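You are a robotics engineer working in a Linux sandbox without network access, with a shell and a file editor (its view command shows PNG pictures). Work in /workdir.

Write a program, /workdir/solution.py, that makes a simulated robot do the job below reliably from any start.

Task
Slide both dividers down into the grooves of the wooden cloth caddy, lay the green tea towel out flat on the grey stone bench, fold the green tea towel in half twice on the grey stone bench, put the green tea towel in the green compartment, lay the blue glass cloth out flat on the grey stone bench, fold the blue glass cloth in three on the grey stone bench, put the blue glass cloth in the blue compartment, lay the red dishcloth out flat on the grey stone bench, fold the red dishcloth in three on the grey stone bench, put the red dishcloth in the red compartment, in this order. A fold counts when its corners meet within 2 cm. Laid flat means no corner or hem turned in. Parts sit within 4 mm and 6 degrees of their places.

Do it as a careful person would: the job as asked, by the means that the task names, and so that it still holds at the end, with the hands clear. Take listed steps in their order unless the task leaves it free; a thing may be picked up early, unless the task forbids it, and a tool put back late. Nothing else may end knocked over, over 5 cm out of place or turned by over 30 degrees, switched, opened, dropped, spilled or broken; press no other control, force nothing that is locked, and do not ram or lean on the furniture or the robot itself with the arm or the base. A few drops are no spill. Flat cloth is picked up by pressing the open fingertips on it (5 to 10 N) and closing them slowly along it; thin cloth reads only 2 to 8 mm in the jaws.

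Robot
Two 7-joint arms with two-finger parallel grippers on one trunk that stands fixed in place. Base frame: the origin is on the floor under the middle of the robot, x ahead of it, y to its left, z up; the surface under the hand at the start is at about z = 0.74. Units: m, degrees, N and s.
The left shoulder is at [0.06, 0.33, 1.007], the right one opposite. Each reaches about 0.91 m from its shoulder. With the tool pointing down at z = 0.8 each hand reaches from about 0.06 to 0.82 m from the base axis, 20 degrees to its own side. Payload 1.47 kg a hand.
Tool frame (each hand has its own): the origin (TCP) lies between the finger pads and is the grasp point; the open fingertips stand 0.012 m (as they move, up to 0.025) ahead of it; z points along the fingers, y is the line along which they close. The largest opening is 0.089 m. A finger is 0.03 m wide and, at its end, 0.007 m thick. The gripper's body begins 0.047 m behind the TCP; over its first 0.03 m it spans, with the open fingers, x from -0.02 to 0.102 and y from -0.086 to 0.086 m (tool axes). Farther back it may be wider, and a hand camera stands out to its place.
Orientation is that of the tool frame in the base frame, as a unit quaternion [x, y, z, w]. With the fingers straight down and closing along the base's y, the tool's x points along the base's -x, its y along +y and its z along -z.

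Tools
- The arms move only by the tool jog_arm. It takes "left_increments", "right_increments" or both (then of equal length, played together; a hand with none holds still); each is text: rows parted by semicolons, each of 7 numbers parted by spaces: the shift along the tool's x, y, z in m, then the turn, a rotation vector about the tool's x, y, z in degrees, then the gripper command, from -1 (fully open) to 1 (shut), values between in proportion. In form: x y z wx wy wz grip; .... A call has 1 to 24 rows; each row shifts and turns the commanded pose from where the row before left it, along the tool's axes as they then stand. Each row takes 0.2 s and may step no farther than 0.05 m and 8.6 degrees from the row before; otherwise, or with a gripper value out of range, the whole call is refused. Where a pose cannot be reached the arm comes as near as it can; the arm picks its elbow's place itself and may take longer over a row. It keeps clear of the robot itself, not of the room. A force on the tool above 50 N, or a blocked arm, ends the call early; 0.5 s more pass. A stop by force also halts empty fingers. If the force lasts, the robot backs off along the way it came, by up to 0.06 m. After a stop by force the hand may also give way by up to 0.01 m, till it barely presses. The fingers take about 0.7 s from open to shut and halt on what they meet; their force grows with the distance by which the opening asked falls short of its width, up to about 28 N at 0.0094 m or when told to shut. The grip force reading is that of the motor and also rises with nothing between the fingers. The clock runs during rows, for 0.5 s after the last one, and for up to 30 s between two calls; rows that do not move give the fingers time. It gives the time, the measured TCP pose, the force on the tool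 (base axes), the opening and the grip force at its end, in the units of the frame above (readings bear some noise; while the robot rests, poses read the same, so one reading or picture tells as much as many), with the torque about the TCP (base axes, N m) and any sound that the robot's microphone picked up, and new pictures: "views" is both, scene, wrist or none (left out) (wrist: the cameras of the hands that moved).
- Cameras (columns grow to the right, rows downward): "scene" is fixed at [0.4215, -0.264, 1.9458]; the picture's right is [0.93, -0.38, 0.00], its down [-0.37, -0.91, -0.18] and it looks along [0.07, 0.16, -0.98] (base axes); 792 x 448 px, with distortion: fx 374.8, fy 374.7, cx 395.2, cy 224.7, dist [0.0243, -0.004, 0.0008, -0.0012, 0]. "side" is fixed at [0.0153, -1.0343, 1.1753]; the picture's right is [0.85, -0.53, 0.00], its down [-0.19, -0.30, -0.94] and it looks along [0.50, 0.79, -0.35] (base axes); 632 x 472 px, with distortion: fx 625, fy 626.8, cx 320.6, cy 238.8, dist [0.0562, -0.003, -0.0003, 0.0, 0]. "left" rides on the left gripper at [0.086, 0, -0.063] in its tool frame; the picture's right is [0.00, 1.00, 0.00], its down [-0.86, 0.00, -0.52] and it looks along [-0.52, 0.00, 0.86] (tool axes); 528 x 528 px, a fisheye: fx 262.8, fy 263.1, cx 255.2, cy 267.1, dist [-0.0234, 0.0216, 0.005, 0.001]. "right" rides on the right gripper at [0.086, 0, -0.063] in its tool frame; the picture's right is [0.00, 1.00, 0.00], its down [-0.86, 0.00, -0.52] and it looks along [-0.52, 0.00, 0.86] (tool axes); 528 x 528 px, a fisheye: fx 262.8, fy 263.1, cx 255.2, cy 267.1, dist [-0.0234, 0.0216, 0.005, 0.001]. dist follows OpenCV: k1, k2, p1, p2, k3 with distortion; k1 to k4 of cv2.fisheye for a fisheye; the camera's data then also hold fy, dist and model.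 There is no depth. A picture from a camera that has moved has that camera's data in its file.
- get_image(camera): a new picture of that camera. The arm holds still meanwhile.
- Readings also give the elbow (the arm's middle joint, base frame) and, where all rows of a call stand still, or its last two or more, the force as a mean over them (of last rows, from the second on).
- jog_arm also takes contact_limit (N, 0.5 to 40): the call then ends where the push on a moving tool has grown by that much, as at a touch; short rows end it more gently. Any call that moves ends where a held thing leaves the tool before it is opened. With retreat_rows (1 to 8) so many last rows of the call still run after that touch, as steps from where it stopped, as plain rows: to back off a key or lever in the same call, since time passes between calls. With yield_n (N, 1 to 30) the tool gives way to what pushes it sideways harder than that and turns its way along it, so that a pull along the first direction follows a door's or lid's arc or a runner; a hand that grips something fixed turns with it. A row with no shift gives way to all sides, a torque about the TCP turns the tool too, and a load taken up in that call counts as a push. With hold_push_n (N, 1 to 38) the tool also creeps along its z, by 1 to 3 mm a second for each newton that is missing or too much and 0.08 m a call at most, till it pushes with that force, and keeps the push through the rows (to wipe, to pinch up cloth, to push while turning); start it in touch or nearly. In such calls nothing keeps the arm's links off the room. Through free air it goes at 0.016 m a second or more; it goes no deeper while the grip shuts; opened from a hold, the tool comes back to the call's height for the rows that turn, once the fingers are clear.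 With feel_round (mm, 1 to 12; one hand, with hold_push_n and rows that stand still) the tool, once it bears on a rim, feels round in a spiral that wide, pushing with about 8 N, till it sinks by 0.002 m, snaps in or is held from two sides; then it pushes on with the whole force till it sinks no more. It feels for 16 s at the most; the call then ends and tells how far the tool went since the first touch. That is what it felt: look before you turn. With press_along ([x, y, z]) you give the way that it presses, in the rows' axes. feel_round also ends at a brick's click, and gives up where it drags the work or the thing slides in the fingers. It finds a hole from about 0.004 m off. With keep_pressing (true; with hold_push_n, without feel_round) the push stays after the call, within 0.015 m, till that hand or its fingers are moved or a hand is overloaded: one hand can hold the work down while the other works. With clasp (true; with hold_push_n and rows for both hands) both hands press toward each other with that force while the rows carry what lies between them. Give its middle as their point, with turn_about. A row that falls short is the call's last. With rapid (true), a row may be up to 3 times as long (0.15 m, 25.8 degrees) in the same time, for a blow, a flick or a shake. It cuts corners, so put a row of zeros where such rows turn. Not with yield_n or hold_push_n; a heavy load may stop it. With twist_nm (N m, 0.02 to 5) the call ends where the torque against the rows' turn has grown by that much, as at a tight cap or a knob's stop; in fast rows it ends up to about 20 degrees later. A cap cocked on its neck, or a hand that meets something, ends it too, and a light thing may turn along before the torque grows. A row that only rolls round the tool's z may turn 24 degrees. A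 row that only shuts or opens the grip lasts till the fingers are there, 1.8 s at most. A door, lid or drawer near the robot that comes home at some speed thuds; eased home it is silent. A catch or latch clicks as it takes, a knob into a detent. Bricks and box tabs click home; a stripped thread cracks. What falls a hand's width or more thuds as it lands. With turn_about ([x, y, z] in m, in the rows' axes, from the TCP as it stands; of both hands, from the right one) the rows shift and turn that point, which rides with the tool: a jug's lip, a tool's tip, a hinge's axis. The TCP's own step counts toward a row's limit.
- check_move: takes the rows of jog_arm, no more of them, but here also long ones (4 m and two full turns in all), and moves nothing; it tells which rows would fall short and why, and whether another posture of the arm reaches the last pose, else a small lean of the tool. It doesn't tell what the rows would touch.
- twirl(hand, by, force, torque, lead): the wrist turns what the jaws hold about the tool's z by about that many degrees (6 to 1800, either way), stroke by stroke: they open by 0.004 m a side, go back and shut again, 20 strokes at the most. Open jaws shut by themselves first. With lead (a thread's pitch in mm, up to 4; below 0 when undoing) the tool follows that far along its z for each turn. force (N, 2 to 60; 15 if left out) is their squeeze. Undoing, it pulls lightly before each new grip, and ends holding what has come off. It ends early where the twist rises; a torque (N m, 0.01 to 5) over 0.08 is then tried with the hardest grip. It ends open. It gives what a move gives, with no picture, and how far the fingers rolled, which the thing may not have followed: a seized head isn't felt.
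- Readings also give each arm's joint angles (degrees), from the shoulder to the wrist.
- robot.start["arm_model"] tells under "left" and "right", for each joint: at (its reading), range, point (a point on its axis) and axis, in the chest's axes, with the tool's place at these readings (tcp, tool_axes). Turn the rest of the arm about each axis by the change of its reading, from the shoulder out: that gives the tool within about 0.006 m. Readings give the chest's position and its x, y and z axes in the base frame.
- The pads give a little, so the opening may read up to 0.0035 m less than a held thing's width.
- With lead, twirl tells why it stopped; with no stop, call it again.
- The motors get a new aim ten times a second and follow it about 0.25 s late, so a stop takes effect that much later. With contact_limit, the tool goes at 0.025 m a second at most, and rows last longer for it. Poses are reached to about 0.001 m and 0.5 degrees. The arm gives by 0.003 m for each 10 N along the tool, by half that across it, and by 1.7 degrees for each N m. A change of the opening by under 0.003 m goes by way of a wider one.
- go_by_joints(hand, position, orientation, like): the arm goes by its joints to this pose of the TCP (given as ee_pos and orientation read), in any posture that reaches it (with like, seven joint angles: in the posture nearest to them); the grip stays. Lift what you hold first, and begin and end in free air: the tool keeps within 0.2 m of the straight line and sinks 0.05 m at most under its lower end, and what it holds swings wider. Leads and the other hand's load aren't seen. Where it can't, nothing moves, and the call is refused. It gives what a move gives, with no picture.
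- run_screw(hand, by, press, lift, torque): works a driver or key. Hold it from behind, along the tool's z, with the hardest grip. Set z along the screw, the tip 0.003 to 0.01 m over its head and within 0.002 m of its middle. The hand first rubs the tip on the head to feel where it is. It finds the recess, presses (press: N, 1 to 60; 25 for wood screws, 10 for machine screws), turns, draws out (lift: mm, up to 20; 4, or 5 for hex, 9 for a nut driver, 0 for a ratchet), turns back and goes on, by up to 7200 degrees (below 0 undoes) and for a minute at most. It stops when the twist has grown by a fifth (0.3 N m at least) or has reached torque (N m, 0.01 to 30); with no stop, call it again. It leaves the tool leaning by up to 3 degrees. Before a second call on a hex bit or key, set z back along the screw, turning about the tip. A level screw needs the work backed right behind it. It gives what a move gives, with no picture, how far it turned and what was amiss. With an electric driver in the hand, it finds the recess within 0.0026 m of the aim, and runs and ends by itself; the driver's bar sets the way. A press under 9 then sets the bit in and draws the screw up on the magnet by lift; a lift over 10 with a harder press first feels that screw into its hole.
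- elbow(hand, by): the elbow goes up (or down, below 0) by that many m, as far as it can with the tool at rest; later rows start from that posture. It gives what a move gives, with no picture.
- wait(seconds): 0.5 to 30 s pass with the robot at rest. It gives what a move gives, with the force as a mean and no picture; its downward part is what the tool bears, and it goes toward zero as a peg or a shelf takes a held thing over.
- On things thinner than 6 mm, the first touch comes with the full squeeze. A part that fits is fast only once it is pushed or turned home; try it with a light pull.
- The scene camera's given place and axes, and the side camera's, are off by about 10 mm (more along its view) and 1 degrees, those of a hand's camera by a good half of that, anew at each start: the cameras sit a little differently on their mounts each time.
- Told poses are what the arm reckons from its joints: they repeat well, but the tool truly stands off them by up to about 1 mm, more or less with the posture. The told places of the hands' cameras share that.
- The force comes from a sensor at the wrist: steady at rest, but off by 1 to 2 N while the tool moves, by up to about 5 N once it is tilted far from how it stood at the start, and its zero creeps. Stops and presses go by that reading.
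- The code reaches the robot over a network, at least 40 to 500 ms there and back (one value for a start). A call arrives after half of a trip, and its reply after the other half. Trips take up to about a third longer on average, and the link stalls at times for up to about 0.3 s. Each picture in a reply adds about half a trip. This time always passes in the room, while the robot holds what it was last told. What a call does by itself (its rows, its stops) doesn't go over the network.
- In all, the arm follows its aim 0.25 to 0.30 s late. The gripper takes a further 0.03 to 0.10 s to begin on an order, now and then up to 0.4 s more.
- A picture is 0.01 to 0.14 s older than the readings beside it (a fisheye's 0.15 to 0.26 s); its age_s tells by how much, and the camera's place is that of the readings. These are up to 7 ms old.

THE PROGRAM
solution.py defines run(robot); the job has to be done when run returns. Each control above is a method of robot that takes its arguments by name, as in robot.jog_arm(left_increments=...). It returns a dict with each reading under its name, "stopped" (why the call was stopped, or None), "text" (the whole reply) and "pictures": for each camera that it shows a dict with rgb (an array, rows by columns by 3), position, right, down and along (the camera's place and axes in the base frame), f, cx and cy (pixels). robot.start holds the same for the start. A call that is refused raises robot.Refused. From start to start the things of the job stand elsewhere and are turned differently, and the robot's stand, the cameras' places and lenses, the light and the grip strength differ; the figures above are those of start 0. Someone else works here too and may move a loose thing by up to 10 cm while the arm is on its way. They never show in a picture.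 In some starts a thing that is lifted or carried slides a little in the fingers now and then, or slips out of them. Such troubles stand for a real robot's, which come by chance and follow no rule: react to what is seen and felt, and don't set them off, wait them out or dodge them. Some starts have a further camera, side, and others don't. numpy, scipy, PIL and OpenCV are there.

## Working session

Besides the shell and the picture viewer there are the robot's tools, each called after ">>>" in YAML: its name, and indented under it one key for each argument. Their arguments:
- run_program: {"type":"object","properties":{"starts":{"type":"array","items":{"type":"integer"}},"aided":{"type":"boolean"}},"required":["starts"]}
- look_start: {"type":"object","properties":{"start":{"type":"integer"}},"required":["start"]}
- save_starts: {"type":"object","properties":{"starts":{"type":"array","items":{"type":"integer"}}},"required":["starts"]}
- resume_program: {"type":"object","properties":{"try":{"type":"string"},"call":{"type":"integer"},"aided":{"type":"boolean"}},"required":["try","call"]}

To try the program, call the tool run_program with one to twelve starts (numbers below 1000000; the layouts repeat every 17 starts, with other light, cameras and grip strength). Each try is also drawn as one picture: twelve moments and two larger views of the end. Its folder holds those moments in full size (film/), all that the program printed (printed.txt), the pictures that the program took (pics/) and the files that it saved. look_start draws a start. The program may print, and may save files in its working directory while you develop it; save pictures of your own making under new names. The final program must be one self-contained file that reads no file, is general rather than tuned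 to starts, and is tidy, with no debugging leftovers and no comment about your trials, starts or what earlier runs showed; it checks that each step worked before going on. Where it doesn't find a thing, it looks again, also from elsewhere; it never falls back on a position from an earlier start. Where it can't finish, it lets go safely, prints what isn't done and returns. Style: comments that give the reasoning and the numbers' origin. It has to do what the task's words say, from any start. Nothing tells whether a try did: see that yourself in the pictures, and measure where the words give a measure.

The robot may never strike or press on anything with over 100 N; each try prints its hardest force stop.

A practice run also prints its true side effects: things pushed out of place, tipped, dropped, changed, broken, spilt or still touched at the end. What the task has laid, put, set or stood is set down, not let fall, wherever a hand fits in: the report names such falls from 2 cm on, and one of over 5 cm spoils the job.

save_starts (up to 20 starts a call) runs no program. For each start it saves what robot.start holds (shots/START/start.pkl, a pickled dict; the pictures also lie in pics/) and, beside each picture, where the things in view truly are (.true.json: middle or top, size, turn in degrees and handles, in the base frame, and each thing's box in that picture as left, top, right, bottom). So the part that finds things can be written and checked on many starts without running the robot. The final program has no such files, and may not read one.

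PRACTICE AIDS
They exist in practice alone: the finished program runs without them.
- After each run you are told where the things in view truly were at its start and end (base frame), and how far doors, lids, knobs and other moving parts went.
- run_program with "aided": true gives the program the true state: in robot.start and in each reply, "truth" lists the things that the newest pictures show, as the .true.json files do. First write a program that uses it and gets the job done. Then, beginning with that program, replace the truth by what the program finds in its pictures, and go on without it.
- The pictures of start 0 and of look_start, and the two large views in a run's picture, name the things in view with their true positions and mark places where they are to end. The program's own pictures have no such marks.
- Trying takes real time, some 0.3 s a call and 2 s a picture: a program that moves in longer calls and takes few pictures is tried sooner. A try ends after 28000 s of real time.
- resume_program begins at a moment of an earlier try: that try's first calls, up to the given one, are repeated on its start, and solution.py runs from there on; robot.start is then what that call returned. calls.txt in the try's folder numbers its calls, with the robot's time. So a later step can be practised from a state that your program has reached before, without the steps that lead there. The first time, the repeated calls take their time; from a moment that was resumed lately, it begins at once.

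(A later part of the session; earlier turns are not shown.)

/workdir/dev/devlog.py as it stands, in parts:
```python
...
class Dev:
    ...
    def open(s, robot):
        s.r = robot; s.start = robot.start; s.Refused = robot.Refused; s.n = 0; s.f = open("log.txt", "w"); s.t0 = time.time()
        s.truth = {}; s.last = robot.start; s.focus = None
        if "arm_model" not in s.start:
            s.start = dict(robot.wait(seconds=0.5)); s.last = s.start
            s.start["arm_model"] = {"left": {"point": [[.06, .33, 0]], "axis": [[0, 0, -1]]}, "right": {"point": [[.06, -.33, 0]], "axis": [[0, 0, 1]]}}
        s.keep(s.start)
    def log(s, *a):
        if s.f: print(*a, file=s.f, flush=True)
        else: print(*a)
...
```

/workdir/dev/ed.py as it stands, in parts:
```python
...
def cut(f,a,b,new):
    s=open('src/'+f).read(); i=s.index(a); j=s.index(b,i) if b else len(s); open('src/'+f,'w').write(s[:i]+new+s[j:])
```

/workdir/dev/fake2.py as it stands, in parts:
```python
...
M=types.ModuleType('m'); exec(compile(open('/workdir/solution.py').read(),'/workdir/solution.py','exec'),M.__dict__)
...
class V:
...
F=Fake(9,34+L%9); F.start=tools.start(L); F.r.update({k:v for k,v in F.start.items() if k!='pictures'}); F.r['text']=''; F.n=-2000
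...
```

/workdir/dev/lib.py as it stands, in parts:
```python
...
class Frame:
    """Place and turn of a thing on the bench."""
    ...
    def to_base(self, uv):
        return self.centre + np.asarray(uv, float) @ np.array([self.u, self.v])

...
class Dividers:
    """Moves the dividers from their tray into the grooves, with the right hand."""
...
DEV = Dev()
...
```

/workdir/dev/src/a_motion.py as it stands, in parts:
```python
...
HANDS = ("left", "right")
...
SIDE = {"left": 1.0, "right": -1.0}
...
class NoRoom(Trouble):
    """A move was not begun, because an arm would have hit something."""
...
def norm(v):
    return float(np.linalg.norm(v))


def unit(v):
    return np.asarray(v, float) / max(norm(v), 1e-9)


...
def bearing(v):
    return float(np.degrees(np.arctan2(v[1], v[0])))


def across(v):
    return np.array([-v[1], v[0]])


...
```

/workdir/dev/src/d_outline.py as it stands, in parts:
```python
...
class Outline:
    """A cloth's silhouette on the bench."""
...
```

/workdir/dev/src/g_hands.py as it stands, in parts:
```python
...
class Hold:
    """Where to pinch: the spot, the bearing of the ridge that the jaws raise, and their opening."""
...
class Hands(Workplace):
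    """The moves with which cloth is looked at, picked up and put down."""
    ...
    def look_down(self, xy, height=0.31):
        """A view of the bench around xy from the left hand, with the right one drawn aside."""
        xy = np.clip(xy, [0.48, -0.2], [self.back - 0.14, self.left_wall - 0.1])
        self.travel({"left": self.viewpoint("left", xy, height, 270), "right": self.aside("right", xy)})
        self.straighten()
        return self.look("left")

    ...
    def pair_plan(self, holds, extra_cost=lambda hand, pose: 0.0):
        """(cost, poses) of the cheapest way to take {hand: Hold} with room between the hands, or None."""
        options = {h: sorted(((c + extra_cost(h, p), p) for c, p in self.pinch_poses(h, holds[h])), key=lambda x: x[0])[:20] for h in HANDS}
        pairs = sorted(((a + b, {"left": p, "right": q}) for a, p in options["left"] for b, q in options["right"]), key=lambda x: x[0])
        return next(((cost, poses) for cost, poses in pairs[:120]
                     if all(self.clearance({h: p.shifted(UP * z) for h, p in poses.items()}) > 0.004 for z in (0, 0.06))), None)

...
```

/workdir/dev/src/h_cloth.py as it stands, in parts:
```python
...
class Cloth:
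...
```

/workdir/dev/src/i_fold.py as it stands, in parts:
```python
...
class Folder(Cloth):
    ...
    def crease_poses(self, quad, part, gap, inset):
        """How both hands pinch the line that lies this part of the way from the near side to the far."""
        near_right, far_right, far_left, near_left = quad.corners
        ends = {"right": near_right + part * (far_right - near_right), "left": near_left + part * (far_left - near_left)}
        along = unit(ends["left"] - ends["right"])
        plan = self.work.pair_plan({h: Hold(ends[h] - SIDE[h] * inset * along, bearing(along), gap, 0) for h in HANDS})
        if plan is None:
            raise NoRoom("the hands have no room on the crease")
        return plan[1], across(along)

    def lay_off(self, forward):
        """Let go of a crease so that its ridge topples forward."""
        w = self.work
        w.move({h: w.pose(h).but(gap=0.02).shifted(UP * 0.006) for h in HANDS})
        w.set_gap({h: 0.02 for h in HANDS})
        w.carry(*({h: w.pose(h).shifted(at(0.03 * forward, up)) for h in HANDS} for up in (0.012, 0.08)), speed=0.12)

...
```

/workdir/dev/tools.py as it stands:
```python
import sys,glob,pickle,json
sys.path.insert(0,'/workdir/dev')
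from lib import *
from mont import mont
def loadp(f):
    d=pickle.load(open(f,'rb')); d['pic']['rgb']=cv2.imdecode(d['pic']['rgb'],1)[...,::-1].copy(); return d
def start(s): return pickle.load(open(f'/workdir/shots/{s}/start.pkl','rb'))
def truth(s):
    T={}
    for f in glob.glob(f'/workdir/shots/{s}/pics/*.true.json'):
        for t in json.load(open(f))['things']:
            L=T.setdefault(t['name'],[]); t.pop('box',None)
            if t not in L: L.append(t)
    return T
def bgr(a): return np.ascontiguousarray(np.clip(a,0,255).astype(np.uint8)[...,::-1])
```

```bash
cd /workdir/dev; cat devlog.py p1.py fake.py fake2.py build.py lay.py st.sh show.sh
```

```text
# ======== development logger (never in the final build)
import time, pickle, traceback
np.set_printoptions(precision=4, suppress=True, linewidth=200)
def mm(a): return np.round(np.array(a)*1000).astype(int).tolist()
class Dev:
    work = None
    def __init__(s): s.f = None
    def open(s, robot):
        s.r = robot; s.start = robot.start; s.Refused = robot.Refused; s.n = 0; s.f = open("log.txt", "w"); s.t0 = time.time()
        s.truth = {}; s.last = robot.start; s.focus = None
        if "arm_model" not in s.start:
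            s.start = dict(robot.wait(seconds=0.5)); s.last = s.start
            s.start["arm_model"] = {"left": {"point": [[.06, .33, 0]], "axis": [[0, 0, -1]]}, "right": {"point": [[.06, -.33, 0]], "axis": [[0, 0, 1]]}}
        s.keep(s.start)
    def log(s, *a):
        if s.f: print(*a, file=s.f, flush=True)
        else: print(*a)
    def img(s, name, rgb):
        if s.f: cv2.imwrite(f"d{s.n:04d}_{name}.jpg", np.ascontiguousarray(np.clip(rgb, 0, 255).astype(np.uint8)[..., ::-1]))
    def keep(s, out):
        seen = {}
        for t in out.get("truth") or []: seen.setdefault(t["name"], []).append(t)
        s.truth.update(seen); s.seen = seen
        for cam, p in (out.get("pictures") or {}).items():
            q = dict(p); q["rgb"] = cv2.imencode(".jpg", p["rgb"][..., ::-1], [cv2.IMWRITE_JPEG_QUALITY, 97, cv2.IMWRITE_JPEG_SAMPLING_FACTOR, cv2.IMWRITE_JPEG_SAMPLING_FACTOR_444])[1]
            pickle.dump({"pic": q, "read": {k: v for k, v in s.last.items() if k not in ("pictures", "text", "truth")}, "truth": seen, "mount": s.work and s.work.mount}, open(f"p{s.n:04d}_{cam}.pkl", "wb"))
    def cloth(s, colour):
        return [t for k, v in s.truth.items() for t in v if k.startswith(colour) and "own_corners" in t][0]
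    picks = {}; rng = np.random.default_rng(); limit = 1e9
    def pick(s, name, options):
        s.picks[name] = v = options[s.rng.integers(len(options))]; return v
    def corners(s, c): return np.array(s.cloth(c.colour)["own_corners"]) if s.truth else np.zeros((4, 3))
    def draw(s, o, name="", marks=(), text=""):
        im = np.ascontiguousarray(np.clip(o.rgb * 1.25, 0, 255).astype(np.uint8)); P = lambda p: tuple(int(np.clip(v, -999, 999)) for v in ((np.array(p)[:2] - o.grid.low) / o.grid.cell)[::-1])
        for c in marks: cv2.circle(im, P(c), 2, (255, 255, 0), -1)
        for c in s.corners(o): cv2.circle(im, P(c), 3, (0, 255, 255), 1)
        cv2.putText(im, text, (2, im.shape[0] - 4), 0, 0.6, (0, 0, 0), 2); s.img(o.colour[0] + name, im)
    def state(s, c, o, corners, fill, missing, stalls):
        T = s.cloth(c.colour) if s.truth else {"lies_open": None}
        s.log("STATE", s.n, c.colour, f"t{time.time()-s.t0:.0f} fill {fill:.2f} true", T["lies_open"], "st", stalls, mm(missing) if fill > 0.7 else "")
        s.draw(o, "", corners, f"{fill:.2f} {missing.max()*1000:.0f} st{stalls}")
        if time.time() - s.t0 > s.limit: raise TimeoutError
    def miss(s, c, name):
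        C = s.corners(c); d = lambda a, b: round(1000 * norm(C[a] - C[b]))
        if c.colour == "green": return [d(0, 1), d(3, 2), d(0, 3), d(1, 2), d(0, 2), d(1, 3)]
        if d(0, 1) + d(2, 3) > d(0, 3) + d(1, 2): C = C[[0, 3, 2, 1]]
        a = unit((C[2] + C[3] - C[0] - C[1])[:2]); b = across(a) * np.sign(across(a) @ (C[1] - C[0])[:2] + 1e-9)
        return mm([(C[1] - C[0])[:2] @ b, (C[2] - C[3])[:2] @ b, (C[1] - C[0])[:2] @ a, (C[2] - C[3])[:2] @ a])
    def result(s, c, name, o=None, quad=None, extra=()):
        q = quad or Quad(o); C = s.corners(c)
        s.log("RESULT", s.n, name, s.miss(c, name), "z", mm(C[:, 2] - .741), "len", mm(q.lengths), *extra, s.picks or "", "C", mm(C[:, :2] - q.corners.mean(axis=0))); s.picks = {}
        if o: s.draw(o, "_" + name, q.corners)
    def hanging(s, c, d):
        if not s.truth: return
        w = c.work; s.get_image(camera="scene"); C = s.corners(c) - (w.pose("right").tip + w.pose("left").tip) / 2
        s.log("HANG", mm(np.column_stack([C[:, :2] @ d, C[:, :2] @ across(d), C[:, 2]])), [w.pose(h).lean.round().tolist() for h in HANDS])
    def pinched(s, w, hands, layers, attempt):
        s.log("LAYERS", layers, "try", attempt, s.picks.get("gap"), s.picks.get("hump"), {h[0]: (round(w.gap(h) * 1000, 1), round(norm(w.pose(h).lean))) for h in hands})
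    def stowed(s, c):
        w = c.work; v0 = COMPARTMENTS[c.colour][0]; goal = w.caddy.to_base([0, v0])
        w.travel({"right": w.viewpoint("right", goal, 0.22, min(w.yaws("right", goal, w.caddy.yaw), key=lambda y: abs(y - w.pose("right").yaw)))}); v = w.look("right")
        g = Grid([-0.17, v0 - 0.1], [0.17, v0 + 0.1], 0.75, 0.001); im = np.ascontiguousarray(np.clip(1.25 * v.sample(at(w.caddy.to_base(g.xy), 0.752)), 0, 255).astype(np.uint8)); C = s.corners(c)
        for p in w.caddy.to_own(C): cv2.circle(im, tuple(int(np.clip(x, -999, 999)) for x in ((p - g.low) / g.cell)[::-1]), 3, (0, 255, 255), 1)
        s.img(c.colour[0] + "_stowed", im.transpose(1, 0, 2)); s.log("RESULT", s.n, "stowed", s.miss(c, ""), "z", mm(C[:, 2] - .746), s.picks, "C", mm(w.caddy.to_own(C) - [0, v0]), s.truth and s.cloth(c.colour)["top_z"]); s.picks = {}
    def __getattr__(s, name):
        f = getattr(s.r, name)
        def call(**kw):
            t = time.time(); out = f(**kw); s.n += 1
            if "left_ee_pos" in out: s.last = out
            s.keep(out); L = s.last
            k = {a: (b.count(";") + 1 if a.endswith("increments") else b) for a, b in kw.items()}
            s.log(f"#{s.n} {name} {k} real {time.time()-t:.0f}/{time.time()-s.t0:.0f} sim {L['time_s']}" + (f" STOP {out['stopped']}" if out.get("stopped") else ""))
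            for h in HANDS:
                if name != "check_move" and (h + "_increments" in kw or kw.get("hand") == h):
                    s.log("     ", h[0], L[h+"_ee_pos"], "F", L[h+"_contact_force"], "T", L[h+"_wrist_torque"], "gap", L[h+"_finger_gap"], L[h+"_finger_force"], "elb", np.round(L[h+"_elbow"], 2), np.round(L[h+"_joint angles"]).astype(int))
            for line in out["text"].split("\n"):
                if not line.startswith(("left_", "right_", "time_s", "chest", "taken", "stopped", "stops so")) and "joints allow" not in line: s.log("      !", line)
            if out.get("pictures") and s.focus:
                for k, v in s.seen.items():
                    if k.startswith(s.focus) and "own_corners" in v[0]: s.log("      TRUE", v[0]["own_corners"], "open", v[0]["lies_open"], "top", v[0]["top_z"], {a: b for a, b in v[0].items() if a not in ("name", "own_corners", "lies_open", "top_z", "corners")})
            return out
        return call
DEV = Dev()
def run(robot):
    DEV.open(robot)
    try: main(DEV)
    except TimeoutError: pass
    except Exception:
        DEV.log(traceback.format_exc()); print(traceback.format_exc()[-200:])
def main(robot):
    w=DEV.work=Hands(robot); w.survey(); L=layout(w); colour=["green","blue","green","red"][L%4]; DEV.log("STATE layout",L,colour); DEV.limit=LIMIT
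    try: Dividers(w).set_both()
    except Trouble as t: DEV.log("TROUBLE",t)
    for k,other in enumerate(c for c in ("red","blue","green") if c!=colour):
        for _ in range(3):
            try: DEV.focus=other; Cloth(w,other).park(-1.0+0.2*k); break
            except Trouble as t: DEV.log("TROUBLE",t); w.put_down()
    DEV.focus=colour; c=Folder(w,colour)
    for _ in range(12):
        try: c.stow(c.fold(c.lay_flat())); c.take_out()
        except Trouble as t: DEV.log("TROUBLE",t); w.put_down()
LIMIT=1700
"""kinematic stand-in to catch python errors: python3 fake.py RUN START  (replays pictures of a real try in order, then repeats the last one per camera)"""
import sys,glob,pickle,os,cv2,numpy as np,runpy,json
from scipy.spatial.transform import Rotation as Ro
class Refused(Exception): pass
class Fake:
    Refused=Refused
    def __init__(s,run,st):
        d=f'/workdir/runs/{int(run):03d}_start{st}'
        s.start=pickle.load(open(f'/workdir/shots/{int(st)%17}/start.pkl','rb')); s.r={k:v for k,v in s.start.items() if k not in('pictures',)}; s.r['text']=''; s.r['stopped']=None
        s.q={c:[f for f in sorted(glob.glob(d+f'/p*_{c}.pkl')) if 'p0000' not in f or c=='scene'] for c in('left','right','scene')}
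        s.first={c:v[0] for c,v in s.q.items()}; s.n=0
    def get_image(s,camera):
        f=s.q[camera].pop(0) if s.q[camera] else s.first[camera]
        d=pickle.load(open(f,'rb')); d['pic']['rgb']=cv2.imdecode(d['pic']['rgb'],1)[...,::-1].copy()
        return {'pictures':{camera:d['pic']},'truth':[t for v in d['truth'].values() for t in v],'text':'','stopped':None}
    def put(s,h,p,R,q7=None):
        sh=np.array([.06,.33 if h=='left' else -.33]); sg=s.start['arm_model'][h]['axis'][0][2]
        z=R[:,2]; ax=np.cross([0,0,-1],z); n=np.linalg.norm(ax); R0=Ro.from_rotvec(ax/max(n,1e-9)*np.arctan2(n,-z[2])).as_matrix().T@R
        v=sg*(np.degrees(np.arctan2(*(p[:2]-sh)[::-1]))+180-np.degrees(np.arctan2(-R0[1,0],-R0[0,0])))
        J=list(s.r[h+'_joint angles']); ref=J[6] if q7 is None else q7; J[6]=ref+(v-ref+180)%360-180
        if abs(J[6])>175: print('joint7',h,J[6])
        s.r.update({h+'_ee_pos':p.round(4).tolist(),h+'_orientation':Ro.from_matrix(R).as_quat().tolist(),h+'_joint angles':J})
    def go_by_joints(s,hand,position,orientation,like): s.put(hand,np.array(position),Ro.from_quat(orientation).as_matrix(),like[6]); return dict(s.r)
    def wait(s,seconds): return dict(s.r)
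    def jog_arm(s,**kw):
        s.n+=1; assert s.n<600
        for h in('left','right'):
            if h+'_increments' in kw:
                p=np.array(s.r[h+'_ee_pos']); R=Ro.from_quat(s.r[h+'_orientation']).as_matrix(); rows=kw[h+'_increments'].split(';'); assert len(rows)<=24
                for row in rows:
                    v=np.array(row.split(),float); k=3 if kw.get('rapid') else 1; assert np.linalg.norm(v[:3])<=.05*k and np.linalg.norm(v[3:6])<=8.6*k,v
                    p=p+R@v[:3]; R=R@Ro.from_rotvec(v[3:6],degrees=True).as_matrix(); s.put(h,p,R)
                s.r[h+'_finger_gap']=max(0.003,(1-v[6])*.0445)
        return dict(s.r)
if __name__=='__main__':
    os.makedirs('/tmp/fk',exist_ok=True); os.chdir('/tmp/fk'); os.system('rm -f /tmp/fk/*')
    import time; time.sleep=lambda t:0
    runpy.run_path('/workdir/solution.py')['run'](Fake(*sys.argv[1:3]))
"""dry run with made-up cloth shapes: python3 fake2.py LAYOUT"""
import sys,os,types,time,numpy as np,cv2
from fake import Fake
import tools
L=int(sys.argv[1]); T=tools.truth(L); g=lambda t:list(t.get('centre') or t.get('middle') or t.get('top'))[:2]
os.makedirs(f'/tmp/fk{L}',exist_ok=True); os.chdir(f'/tmp/fk{L}'); time.sleep=lambda t:0
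M=types.ModuleType('m'); exec(compile(open('/workdir/solution.py').read(),'/workdir/solution.py','exec'),M.__dict__)
WALL=dict(zip(range(17),[.544,.544,.544,.544,.594,.594,.494,.544,.544,.544,.544,.494,.494,.594,.494,.494,.544]))
def survey(w):
    c=T['wooden cloth caddy'][0]; w.caddy=M.Frame(*g(c),c[[x for x in c if 'turn' in x or 'yaw' in x][0]]); f=g(T['grey stone bench'][0])[0]-.282
    for h in M.HANDS: w.swing(h,w.rest(h))
    w.front,w.back,w.left_wall=f+.003,f+.554,WALL[L]-.008
M.Workplace.survey=survey
class V:
    def __init__(s,poly,col): s.poly,s.col,s.position=np.array(poly),col,np.array([.5,.2,1.1])
    def sees(s,p): return np.ones(p.shape[:-1],bool)
    def sample(s,p):
        im=np.full(p.shape,120,np.uint8); cv2.fillPoly(im,[np.round((s.poly-p[0,0,:2])*1000).astype(np.int32)[:,::-1].copy()],s.col); return im.astype(np.float32)
def see(c):
    w=c.work; w.look_down(c.place); c.k=getattr(c,'k',-1)+1; caller=sys._getframe(1).f_code.co_name
    x=max(w.front+.05,.32); y=w.lane_middle(c.long); a,b=c.short,c.long/2
    if caller.startswith(('lay_flat','park')): c.part=1
    elif c.k>1: c.part={1:2/3 if c.long==c.short else .5,2/3:1/3,.5:.25}.get(c.part,c.part)
    if c.k==0: P=np.array(g([v for k,v in T.items() if k.startswith(c.colour) and 'comp' not in k][0][0]))+[[-.06,-.07],[.05,-.03],[.06,.03],[0,.06],[-.05,.03]]
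    elif c.k==1: P=c.place+np.array([[-.14,-.08],[0,-.11],[.14,.07],[-.08,.07]])
    elif c.k==2: P=[[x,y-b],[x+a-.025,y-b],[x+a,y-b+.025],[x+a,y+b],[x,y+b]]
    elif c.part==.25: P=[[x,y-b],[x+a/2,y-b],[x+a/2,y],[x,y]]
    else: P=[[x,y-b],[x+a*c.part,y-b],[x+a*c.part,y+b],[x,y+b]]
    o=M.Outline(V(P,{'red':(160,50,50),'green':(50,130,60),'blue':(50,70,160)}[c.colour]),c.colour,np.array(P),lambda g:True); c.place=o.centre; return o
M.Cloth.see=see
M.Dev.cloth=lambda s,c:{'own_corners':[[.3,0,.74],[.55,0,.74],[.55,.3,.74],[.3,.3,.74]],'lies_open':0}
F=Fake(9,34+L%9); F.start=tools.start(L); F.r.update({k:v for k,v in F.start.items() if k!='pictures'}); F.r['text']=''; F.n=-2000
M.run(F)
import sys,glob,re,os
os.chdir('/workdir/dev')
src="\n\n".join(open(f).read() for f in sorted(glob.glob('src/*.py')))
if '--final' in sys.argv:
    src="\n".join(l for l in src.split("\n") if not l.rstrip().endswith('#DEV'))
else:
    src=src.replace("def run(robot)","def main(robot)")+open('devlog.py').read()+open('lay.py').read()
    open('lib.py','w').write(src)
    if '--lib' in sys.argv: sys.exit()
    for f in sys.argv[1:]: src+="\n"+open(f).read()
compile(src,'solution.py','exec')
open('/workdir/solution.py','w').write(src)
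LAY=[[0.546, -0.203, -163.0], [0.595, -0.265, 76.0], [0.461, -0.295, 90.0], [0.539, -0.272, -99.0], [0.514, -0.204, -96.0], [0.522, -0.198, 106.0], [0.544, -0.365, -95.0], [0.525, -0.223, 73.0], [0.544, -0.26, -95.0], [0.573, -0.252, 100.0], [0.528, -0.267, -91.0], [0.618, -0.291, -90.0], [0.474, -0.321, -97.0], [0.588, -0.175, -94.0], [0.495, -0.319, -84.0], [0.64, -0.311, -82.0], [0.418, -0.272, -179.0]]
def layout(w): return int(np.argmin([w.caddy.apart(Frame(*l)) for l in LAY]))
#!/bin/bash
# st.sh RUN START [pattern]
grep -E "${3:-STATE|ONE|TWO|SPAN|STROKE|RESULT|TROUBLE|Error}" /workdir/runs/$1_start$2/log.txt | sed -E 's/np.float64//g; s/array//g; s/  +/ /g' | uniq | cut -c1-${4:-150}
#!/bin/bash
# show.sh [cols width] : newest try
D=$(ls -d /workdir/runs/* | tail -1); N=$(basename $D); date +%T; echo $N
./st.sh ${N%%_*} ${N##*start} "${3:-RESULT|END|PINCH|SLACK|TROUBLE|Error|SPAN|HANG|STOWED|CARRIED|NO ROOM}" 220; python3 mont.py ${1:-6} ${2:-310} $D/d*.jpg
```

```bash
cd /workdir/dev; python3 - <<'E'
s=open('fake2.py').read()
a=s.index("def see(c):"); b=s.index("M.Cloth.see=see")
s=s[:a]+'''def rect(c,a,b,yaw): return M.Frame(*c,yaw).to_base(M.CORNERS*[a/2,b/2])
rng=np.random.default_rng(int(sys.argv[2]) if len(sys.argv)>2 else 0)
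def see(c):
    w=c.work; w.look_down(c.place); fr=sys._getframe(1); caller=fr.f_code.co_name; v=fr.f_locals
    c.k=getattr(c,'k',-1)+1 if caller in('lay_flat','park') else 0
    if caller in('lay_flat','park'):
        if c.k==0: P=np.array(g([v for k,v in T.items() if k.startswith(c.colour) and 'comp' not in k][0][0]))+[[-.06,-.07],[.05,-.03],[.06,.03],[0,.06],[-.05,.03]]
        elif c.k==1: P=c.place+np.array([[-.14,-.08],[0,-.11],[.14,.07],[-.08,.07]])
        else:
            P=rect(c.place,c.short,c.long,rng.uniform(-15,15) if c.k<4 else rng.uniform(-50,50))
            if c.k<4: P=np.roll(P,rng.integers(4),axis=0); P=np.vstack([P[0]+.03*M.unit(P[3]-P[0]),P[0]+.03*M.unit(P[1]-P[0]),P[1:]])
    elif caller=='stow': P=rect(c.place,v['length'],v['width'],M.bearing(v['lead']))
    else: P=rect(c.place,v['depth'],v['width'],rng.uniform(-3,3))
    o=M.Outline(V(P,{'red':(160,50,50),'green':(50,130,60),'blue':(50,70,160)}[c.colour]),c.colour,np.array(P),lambda g:True); c.place=o.centre; return o
M.Dividers.set_both=lambda s:None
M.Dev.stowed=lambda s,c:s.log("RESULT stowed",s.picks)
pl=M.Hands.pinch_layers
def pinch_layers(w,poses,layers,*a,**k):
    F.least=.002*layers
    try: return pl(w,poses,layers,*a,**k)
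    finally: F.least=.003
M.Hands.pinch_layers=pinch_layers
'''+s[b:]
s=s.replace("F.n=-2000","F.n=200")
open('fake2.py','w').write(s)
s=open('fake.py').read().replace("max(0.003,(1-v[6])","max(s.least,(1-v[6])").replace("    Refused=Refused\n","    Refused=Refused; least=0.003\n")
open('fake.py','w').write(s)
E
python3 build.py p1.py; time (python3 fake2.py 0 & python3 fake2.py 1; wait); for L in 0 1; do grep -E "STATE|ONE|TWO|SMOOTH|WIPE|RESULT|TROUBLE|Error|NO ROOM" /tmp/fk$L/log.txt | cut -c1-130 | head -50; done
```

```text
    t = time.time(); out = f(**kw); s.n += 1
                           ~^^^^^^
  File "/workdir/dev/fake.py", line 26, in jog_arm
    s.n+=1; assert s.n<600
                   ^^^^^^^
AssertionError

    t = time.time(); out = f(**kw); s.n += 1
                           ~^^^^^^
  File "/workdir/dev/fake.py", line 26, in jog_arm
    s.n+=1; assert s.n<600
                   ^^^^^^^
AssertionError

STATE layout 0 green
ONE right [0.4688 0.2176] 0.77
ONE right [0.4011 0.2382] 0.18
STATE 38 green t1 fill 0.10 true 0 st 0 
ONE left [0.7028 0.2306] 0.76
STATE 51 green t1 fill 0.31 true 0 st 0 
TWO 1.2 [(array([0.7037, 0.3691]), np.float64(0.9)), (array([0.5635, 0.1889]), np.float64(0.09))] turn 38 body -1.0 over False
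STATE 65 green t3 fill 1.00 true 0 st 0 [1, 21, 1, 2]
SMOOTH (1, 3) True
STATE 78 green t3 fill 1.00 true 0 st 1 [0, 2, 21, 1]
WIPE 61
STATE 87 green t3 fill 1.01 true 0 st 0 [1, 2, 2, 1]
RESULT 96 before [250, 250, 300, 300, 391, 391] z [-1, -1, -1, -1] len [267, 385, 268, 385] {'order': 'B'} C [[-243, -279], [7, -2
RESULT 111 fold134x385 [250, 250, 300, 300, 391, 391] z [-1, -1, -1, -1] len [134, 384, 134, 385] excess [1, 1] fill 1.01 {'drag':
RESULT 120 before [250, 250, 300, 300, 391, 391] z [-1, -1, -1, -1] len [385, 134, 385, 134]  C [[-243, -255], [7, -255], [7, 45],
RESULT 137 fold192x134 [250, 250, 300, 300, 391, 391] z [-1, -1, -1, -1] len [193, 134, 192, 134] excess [1, 1] fill 1.01 {'gap': 
RESULT 146 slid [250, 250, 300, 300, 391, 391] z [-1, -1, -1, -1] len [193, 134, 193, 134]  C [[-243, -188], [7, -188], [7, 112], 
RESULT stowed {'gap': 0.036, 'hump': 0}
STATE 173 green t6 fill 0.31 true 0 st 0 
TWO 1.33 [(array([0.6632, 0.3423]), np.float64(0.9)), (array([0.523, 0.162]), np.float64(0.09))] turn 38 body -1.0 over False
STATE 187 green t7 fill 1.00 true 0 st 0 [1, 20, 2, 2]
SMOOTH (1, 3) True
STATE 200 green t7 fill 1.00 true 0 st 1 [20, 1, 2, 1]
WIPE -141
STATE 210 green t8 fill 1.01 true 0 st 0 [1, 2, 3, 1]
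RESULT 219 before [250, 250, 300, 300, 391, 391] z [-1, -1, -1, -1] len [385, 268, 385, 268] {'gap': 0.036, 'hump': 0, 'order': 'A
RESULT 234 fold192x268 [250, 250, 300, 300, 391, 391] z [-1, -1, -1, -1] len [192, 268, 192, 268] excess [1, 1] fill 1.01 {'drag':
RESULT 243 before [250, 250, 300, 300, 391, 391] z [-1, -1, -1, -1] len [268, 193, 268, 192]  C [[-243, -196], [7, -196], [7, 104]
RESULT 257 fold134x192 [250, 250, 300, 300, 391, 391] z [-1, -1, -1, -1] len [134, 192, 133, 192] excess [1, 1] fill 1.01 {'gap': 
RESULT 266 slid [250, 250, 300, 300, 391, 391] z [-1, -1, -1, -1] len [193, 134, 193, 134]  C [[-243, -188], [7, -188], [7, 112], 
RESULT stowed {'gap': 0.036, 'hump': 0}
STATE 293 green t11 fill 0.31 true 0 st 0 
TWO 1.33 [(array([0.6632, 0.3423]), np.float64(0.9)), (array([0.523, 0.162]), np.float64(0.09))] turn 38 body -1.0 over False
STATE 307 green t12 fill 1.00 true 0 st 0 [1, 1, 1, 21]
SMOOTH (1, 3) True
STATE 320 green t12 fill 1.01 true 0 st 1 [1, 21, 1, 2]
WIPE 135
STATE 330 green t12 fill 1.01 true 0 st 0 [1, 2, 1, 0]
RESULT 330 before [250, 250, 300, 300, 391, 391] z [-1, -1, -1, -1] len [269, 386, 268, 386] {'gap': 0.036, 'hump': 0, 'order': 'B
RESULT 345 fold134x385 [250, 250, 300, 300, 391, 391] z [-1, -1, -1, -1] len [134, 386, 134, 385] excess [1, 1] fill 1.01 {'drag':
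RESULT 354 before [250, 250, 300, 300, 391, 391] z [-1, -1, -1, -1] len [385, 134, 385, 134]  C [[-243, -255], [7, -255], [7, 45],
RESULT 371 fold192x134 [250, 250, 300, 300, 391, 391] z [-1, -1, -1, -1] len [193, 134, 192, 134] excess [1, 1] fill 1.01 {'gap': 
RESULT 380 slid [250, 250, 300, 300, 391, 391] z [-1, -1, -1, -1] len [193, 134, 193, 134]  C [[-243, -188], [7, -188], [7, 112], 
RESULT stowed {'gap': 0.045, 'hump': 1}
STATE 410 green t15 fill 0.31 true 0 st 0 
TWO 1.33 [(array([0.6632, 0.3423]), np.float64(0.9)), (array([0.523, 0.162]), np.float64(0.09))] turn 38 body -1.0 over False
STATE 424 green t16 fill 1.00 true 0 st 0 [2, 2, 21, 1]
SMOOTH (0, 2) True
STATE 437 green t16 fill 1.00 true 0 st 1 [1, 21, 1, 2]
WIPE 133
STATE layout 1 blue
ONE right [0.5218 0.2546] 0.77
ONE left [0.7768 0.1936] 0.76
ONE right [0.473  0.1516] 0.58
STATE 51 blue t2 fill 0.18 true 0 st 0 
ONE left [0.4651 0.2892] 0.18
STATE 65 blue t2 fill 0.55 true 0 st 0 
TWO 1.56 [(array([0.746 , 0.2519]), np.float64(0.9)), (array([0.6057, 0.0715]), np.float64(0.09))] turn 38 body -1.0 over False
STATE 79 blue t3 fill 1.00 true 0 st 0 [2, 1, 20, 2]
SMOOTH (0, 2) True
STATE 87 blue t3 fill 1.00 true 0 st 1 [1, 20, 2, 2]
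WIPE 57
STATE 97 blue t3 fill 1.02 true 0 st 0 [1, 0, 2, 3]
RESULT 106 before [250, 250, 0, 0] z [-1, -1, -1, -1] len [240, 240, 240, 240]  C [[-293, -103], [-43, -103], [-43, 197], [-293, 1
RESULT 118 fold80x240 [250, 250, 0, 0] z [-1, -1, -1, -1] len [80, 240, 80, 240] excess [1, 1] fill 1.02 {'zgap': 0.034, 'more': 0
RESULT 127 slid [250, 250, 0, 0] z [-1, -1, -1, -1] len [80, 240, 80, 240] {'how': 'D'} C [[-371, -42], [-121, -42], [-121, 258], 
RESULT stowed {'gap': 0.056, 'hump': 1}
STATE 154 blue t4 fill 0.55 true 0 st 0 
TWO 1.56 [(array([0.7138, 0.2333]), np.float64(0.9)), (array([0.5735, 0.0529]), np.float64(0.09))] turn 38 body -1.0 over False
STATE 168 blue t5 fill 1.00 true 0 st 0 [1, 20, 1, 2]
SMOOTH (1, 3) True
STATE 176 blue t5 fill 1.00 true 0 st 1 [2, 20, 1, 1]
WIPE 132
STATE 187 blue t5 fill 1.02 true 0 st 0 [0, 1, 2, 1]
RESULT 196 before [250, 250, 0, 0] z [-1, -1, -1, -1] len [240, 240, 240, 240] {'gap': 0.056, 'hump': 1} C [[-293, -103], [-43, -1
RESULT 208 fold80x240 [250, 250, 0, 0] z [-1, -1, -1, -1] len [80, 240, 80, 240] excess [1, 1] fill 1.02 {'zgap': 0.034, 'more': 0
RESULT 217 slid [250, 250, 0, 0] z [-1, -1, -1, -1] len [81, 241, 81, 241] {'how': 'H'} C [[-293, -103], [-43, -103], [-43, 197], 
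RESULT stowed {'gap': 0.036, 'hump': 1}
STATE 245 blue t6 fill 0.55 true 0 st 0 
TWO 1.56 [(array([0.7138, 0.2333]), np.float64(0.9)), (array([0.5735, 0.0529]), np.float64(0.09))] turn 38 body -1.0 over False
STATE 259 blue t7 fill 1.00 true 0 st 0 [2, 2, 20, 1]
SMOOTH (0, 2) True
STATE 267 blue t7 fill 1.00 true 0 st 1 [1, 2, 1, 21]
WIPE -52
STATE 276 blue t7 fill 1.01 true 0 st 0 [0, 1, 1, 1]
RESULT 285 before [250, 250, 0, 0] z [-1, -1, -1, -1] len [240, 240, 240, 240] {'gap': 0.036, 'hump': 1} C [[-293, -103], [-43, -1
RESULT 297 fold80x240 [250, 250, 0, 0] z [-1, -1, -1, -1] len [80, 240, 80, 240] excess [1, 0] fill 1.02 {'zgap': 0.045, 'more': 0
RESULT 306 slid [250, 250, 0, 0] z [-1, -1, -1, -1] len [80, 240, 80, 240] {'how': 'D'} C [[-371, -42], [-121, -42], [-121, 258], 
RESULT stowed {'gap': 0.056, 'hump': 0}
STATE 330 blue t8 fill 0.55 true 0 st 0 
TWO 1.56 [(array([0.7138, 0.2333]), np.float64(0.9)), (array([0.5735, 0.0529]), np.float64(0.09))] turn 38 body -1.0 over False
STATE 344 blue t9 fill 1.00 true 0 st 0 [2, 1, 20, 1]
SMOOTH (0, 2) True
STATE 352 blue t9 fill 1.00 true 0 st 1 [1, 1, 21, 1]
WIPE 62
STATE 362 blue t9 fill 1.02 true 0 st 0 [1, 0, 1, 2]
RESULT 371 before [250, 250, 0, 0] z [-1, -1, -1, -1] len [240, 240, 240, 240] {'gap': 0.056, 'hump': 0} C [[-293, -103], [-43, -1
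RESULT 383 fold80x240 [250, 250, 0, 0] z [-1, -1, -1, -1] len [80, 240, 80, 240] excess [1, 1] fill 1.02 {'zgap': 0.045, 'more': 0
RESULT 392 slid [250, 250, 0, 0] z [-1, -1, -1, -1] len [80, 240, 80, 240] {'how': 'D'} C [[-371, -42], [-121, -42], [-121, 258], 
RESULT stowed {'gap': 0.045, 'hump': 1}
real	0m18.860s
user	0m31.860s
sys	0m0.268s
```

```bash
cd /workdir/dev; cat > dry.sh <<'E'
#!/bin/bash
# dry.sh layouts...
for L in "$@"; do echo $L; done | OMP_NUM_THREADS=1 xargs -P2 -I{} sh -c 'python3 fake2.py {} >/dev/null'
for L in "$@"; do echo "== $L stowed $(grep -c 'RESULT stowed' /tmp/fk$L/log.txt)"; grep -E "TROUBLE|Error|NO ROOM|SMOOTH.*False" /tmp/fk$L/log.txt | grep -v AssertionError | cut -c1-150 | sort | uniq -c | sort -rn | head -4; done
E
chmod +x dry.sh; time ./dry.sh $(seq 0 16)
```

```text
== 0 stowed 4
== 1 stowed 5
== 2 stowed 2
      3 TROUBLE the hands have no room on the crease
== 3 stowed 5
== 4 stowed 3
      1 TROUBLE the hands have no room on the crease
== 5 stowed 5
== 6 stowed 1
      5 TROUBLE the hands have no room on the crease
== 7 stowed 5
== 8 stowed 3
      1 TROUBLE the hands have no room on the crease
== 9 stowed 5
== 10 stowed 3
      1 TROUBLE the hands have no room on the crease
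== 11 stowed 5
== 12 stowed 3
      2 TROUBLE the hands have no room on the crease
== 13 stowed 5
== 14 stowed 3
      2 TROUBLE the hands have no room on the crease
== 15 stowed 5
== 16 stowed 2
      3 TROUBLE the hands have no room on the crease
real	2m47.950s
user	5m13.349s
sys	0m3.041s
```

```bash
cd /workdir/dev; for L in 2 4 6 8 12 16; do echo == $L; grep -E "RESULT [0-9]+ before|TROUBLE" /tmp/fk$L/log.txt | grep -B1 TROUBLE | grep -oE "len \[[^]]*\]" ; done
```

```text
== 2
len [385, 134, 385, 134]
len [385, 134, 385, 134]
len [385, 134, 385, 134]
== 4
len [385, 134, 385, 134]
== 6
len [385, 134, 385, 134]
len [385, 134, 385, 134]
len [385, 134, 386, 134]
len [385, 134, 385, 134]
len [385, 134, 385, 134]
== 8
len [385, 134, 385, 134]
== 12
len [385, 134, 385, 134]
len [385, 134, 385, 134]
== 16
len [385, 134, 385, 134]
len [386, 134, 385, 134]
len [385, 134, 386, 134]
```

```bash
cd /workdir/dev; cat ed.py; python3 - <<'E'
from ed import sub
import inspect
s=open('src/i_fold.py').read()
old=s[s.index("        plan = self.work.pair_plan({h: Hold(ends[h]"):s.index("    def lay_off")]
new='''        for inset in (inset, 0.014, 0.008):
            plan = self.work.pair_plan({h: Hold(ends[h] - SIDE[h] * inset * along, bearing(along), gap, 0) for h in HANDS})
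            if plan:
                DEV.log("CREASE", inset, {h[0]: (round(p.yaw), round(norm(p.lean))) for h, p in plan[1].items()})  #DEV
                return plan[1], across(along) * -1
        raise NoRoom("the hands have no room on the crease")

'''
print(old)
E
grep -n "def across" -A2 src/a_motion.py; grep -E "^#|^      (left|right)" /tmp/fk1/log.txt | sed -n '/^#10[6-9]/,/^#118/p' | cut -c1-110
```

```text
def sub(f,a,b):
    s=open('src/'+f).read(); assert a in s,(f,a); open('src/'+f,'w').write(s.replace(a,b))
def cut(f,a,b,new):
    s=open('src/'+f).read(); i=s.index(a); j=s.index(b,i) if b else len(s); open('src/'+f,'w').write(s[:i]+new+s[j:])
        plan = self.work.pair_plan({h: Hold(ends[h] - SIDE[h] * inset * along, bearing(along), gap, 0) for h in HANDS})
        if plan is None:
            raise NoRoom("the hands have no room on the crease")
        return plan[1], across(along)


47:def across(v):
48-    return np.array([-v[1], v[0]])
49-
#106 get_image {'camera': 'left'} real 0/4 sim 0.0
#107 jog_arm {'left_increments': 16, 'right_increments': 16} real 0/4 sim 0.0
#108 jog_arm {'left_increments': 4, 'right_increments': 4, 'hold_push_n': 8} real 0/4 sim 0.0
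#109 jog_arm {'left_increments': 9, 'right_increments': 9, 'hold_push_n': 8} real 0/4 sim 0.0
#110 jog_arm {'left_increments': 2, 'right_increments': 2, 'hold_push_n': 3} real 0/4 sim 0.0
#111 jog_arm {'left_increments': 18, 'right_increments': 18} real 0/4 sim 0.0
#112 jog_arm {'left_increments': 1, 'right_increments': 1} real 0/4 sim 0.0
#113 jog_arm {'left_increments': 1, 'right_increments': 1} real 0/4 sim 0.0
#114 jog_arm {'left_increments': 6, 'right_increments': 6} real 0/4 sim 0.0
#115 jog_arm {'left_increments': 13, 'right_increments': 13} real 0/4 sim 0.0
#116 go_by_joints {'hand': 'left', 'position': [0.5132, 0.0669, 1.0499], 'like': [30.128873691095464, 10.0, 0.
#117 go_by_joints {'hand': 'right', 'position': [0.42, -0.3193, 0.98], 'like': [1.7352224757243278, 10.0, 0.0,
#118 get_image {'camera': 'left'} real 0/4 sim 0.0
```

```bash
cd /workdir/dev; python3 - <<'E'
from ed import sub,cut
cut('i_fold.py',"        plan = self.work.pair_plan({h: Hold(ends[h]","    def lay_off",'''        for inset in (inset, 0.014, 0.008):
            plan = self.work.pair_plan({h: Hold(ends[h] - SIDE[h] * inset * along, bearing(along), gap, 0) for h in HANDS})
            if plan:
                DEV.log("CREASE", inset, {h[0]: (round(p.yaw), round(norm(p.lean))) for h, p in plan[1].items()})  #DEV
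                return plan[1], across(along)
        raise NoRoom("the hands have no room on the crease")

''')
E
python3 build.py p1.py; ./dry.sh 2 6; grep -h CREASE /tmp/fk2/log.txt /tmp/fk6/log.txt
```

```text
== 2 stowed 4
== 6 stowed 4
CREASE 0.018 {'l': (92, 0), 'r': (272, 0)}
CREASE 0.03 {'l': (271, 0), 'r': (91, 10)}
CREASE 0.018 {'l': (92, 0), 'r': (272, 0)}
CREASE 0.03 {'l': (271, 10), 'r': (91, 0)}
CREASE 0.018 {'l': (262, 0), 'r': (262, 0)}
CREASE 0.014 {'l': (268, 0), 'r': (268, 40)}
CREASE 0.018 {'l': (93, 0), 'r': (273, 0)}
CREASE 0.03 {'l': (271, 0), 'r': (91, 10)}
CREASE 0.018 {'l': (92, 0), 'r': (272, 0)}
CREASE 0.014 {'l': (271, 0), 'r': (271, 40)}
CREASE 0.018 {'l': (92, 0), 'r': (272, 0)}
CREASE 0.03 {'l': (271, 0), 'r': (91, 10)}
CREASE 0.018 {'l': (262, 0), 'r': (262, 0)}
CREASE 0.014 {'l': (268, 0), 'r': (268, 40)}
CREASE 0.018 {'l': (93, 0), 'r': (273, 0)}
CREASE 0.03 {'l': (271, 0), 'r': (91, 10)}
```

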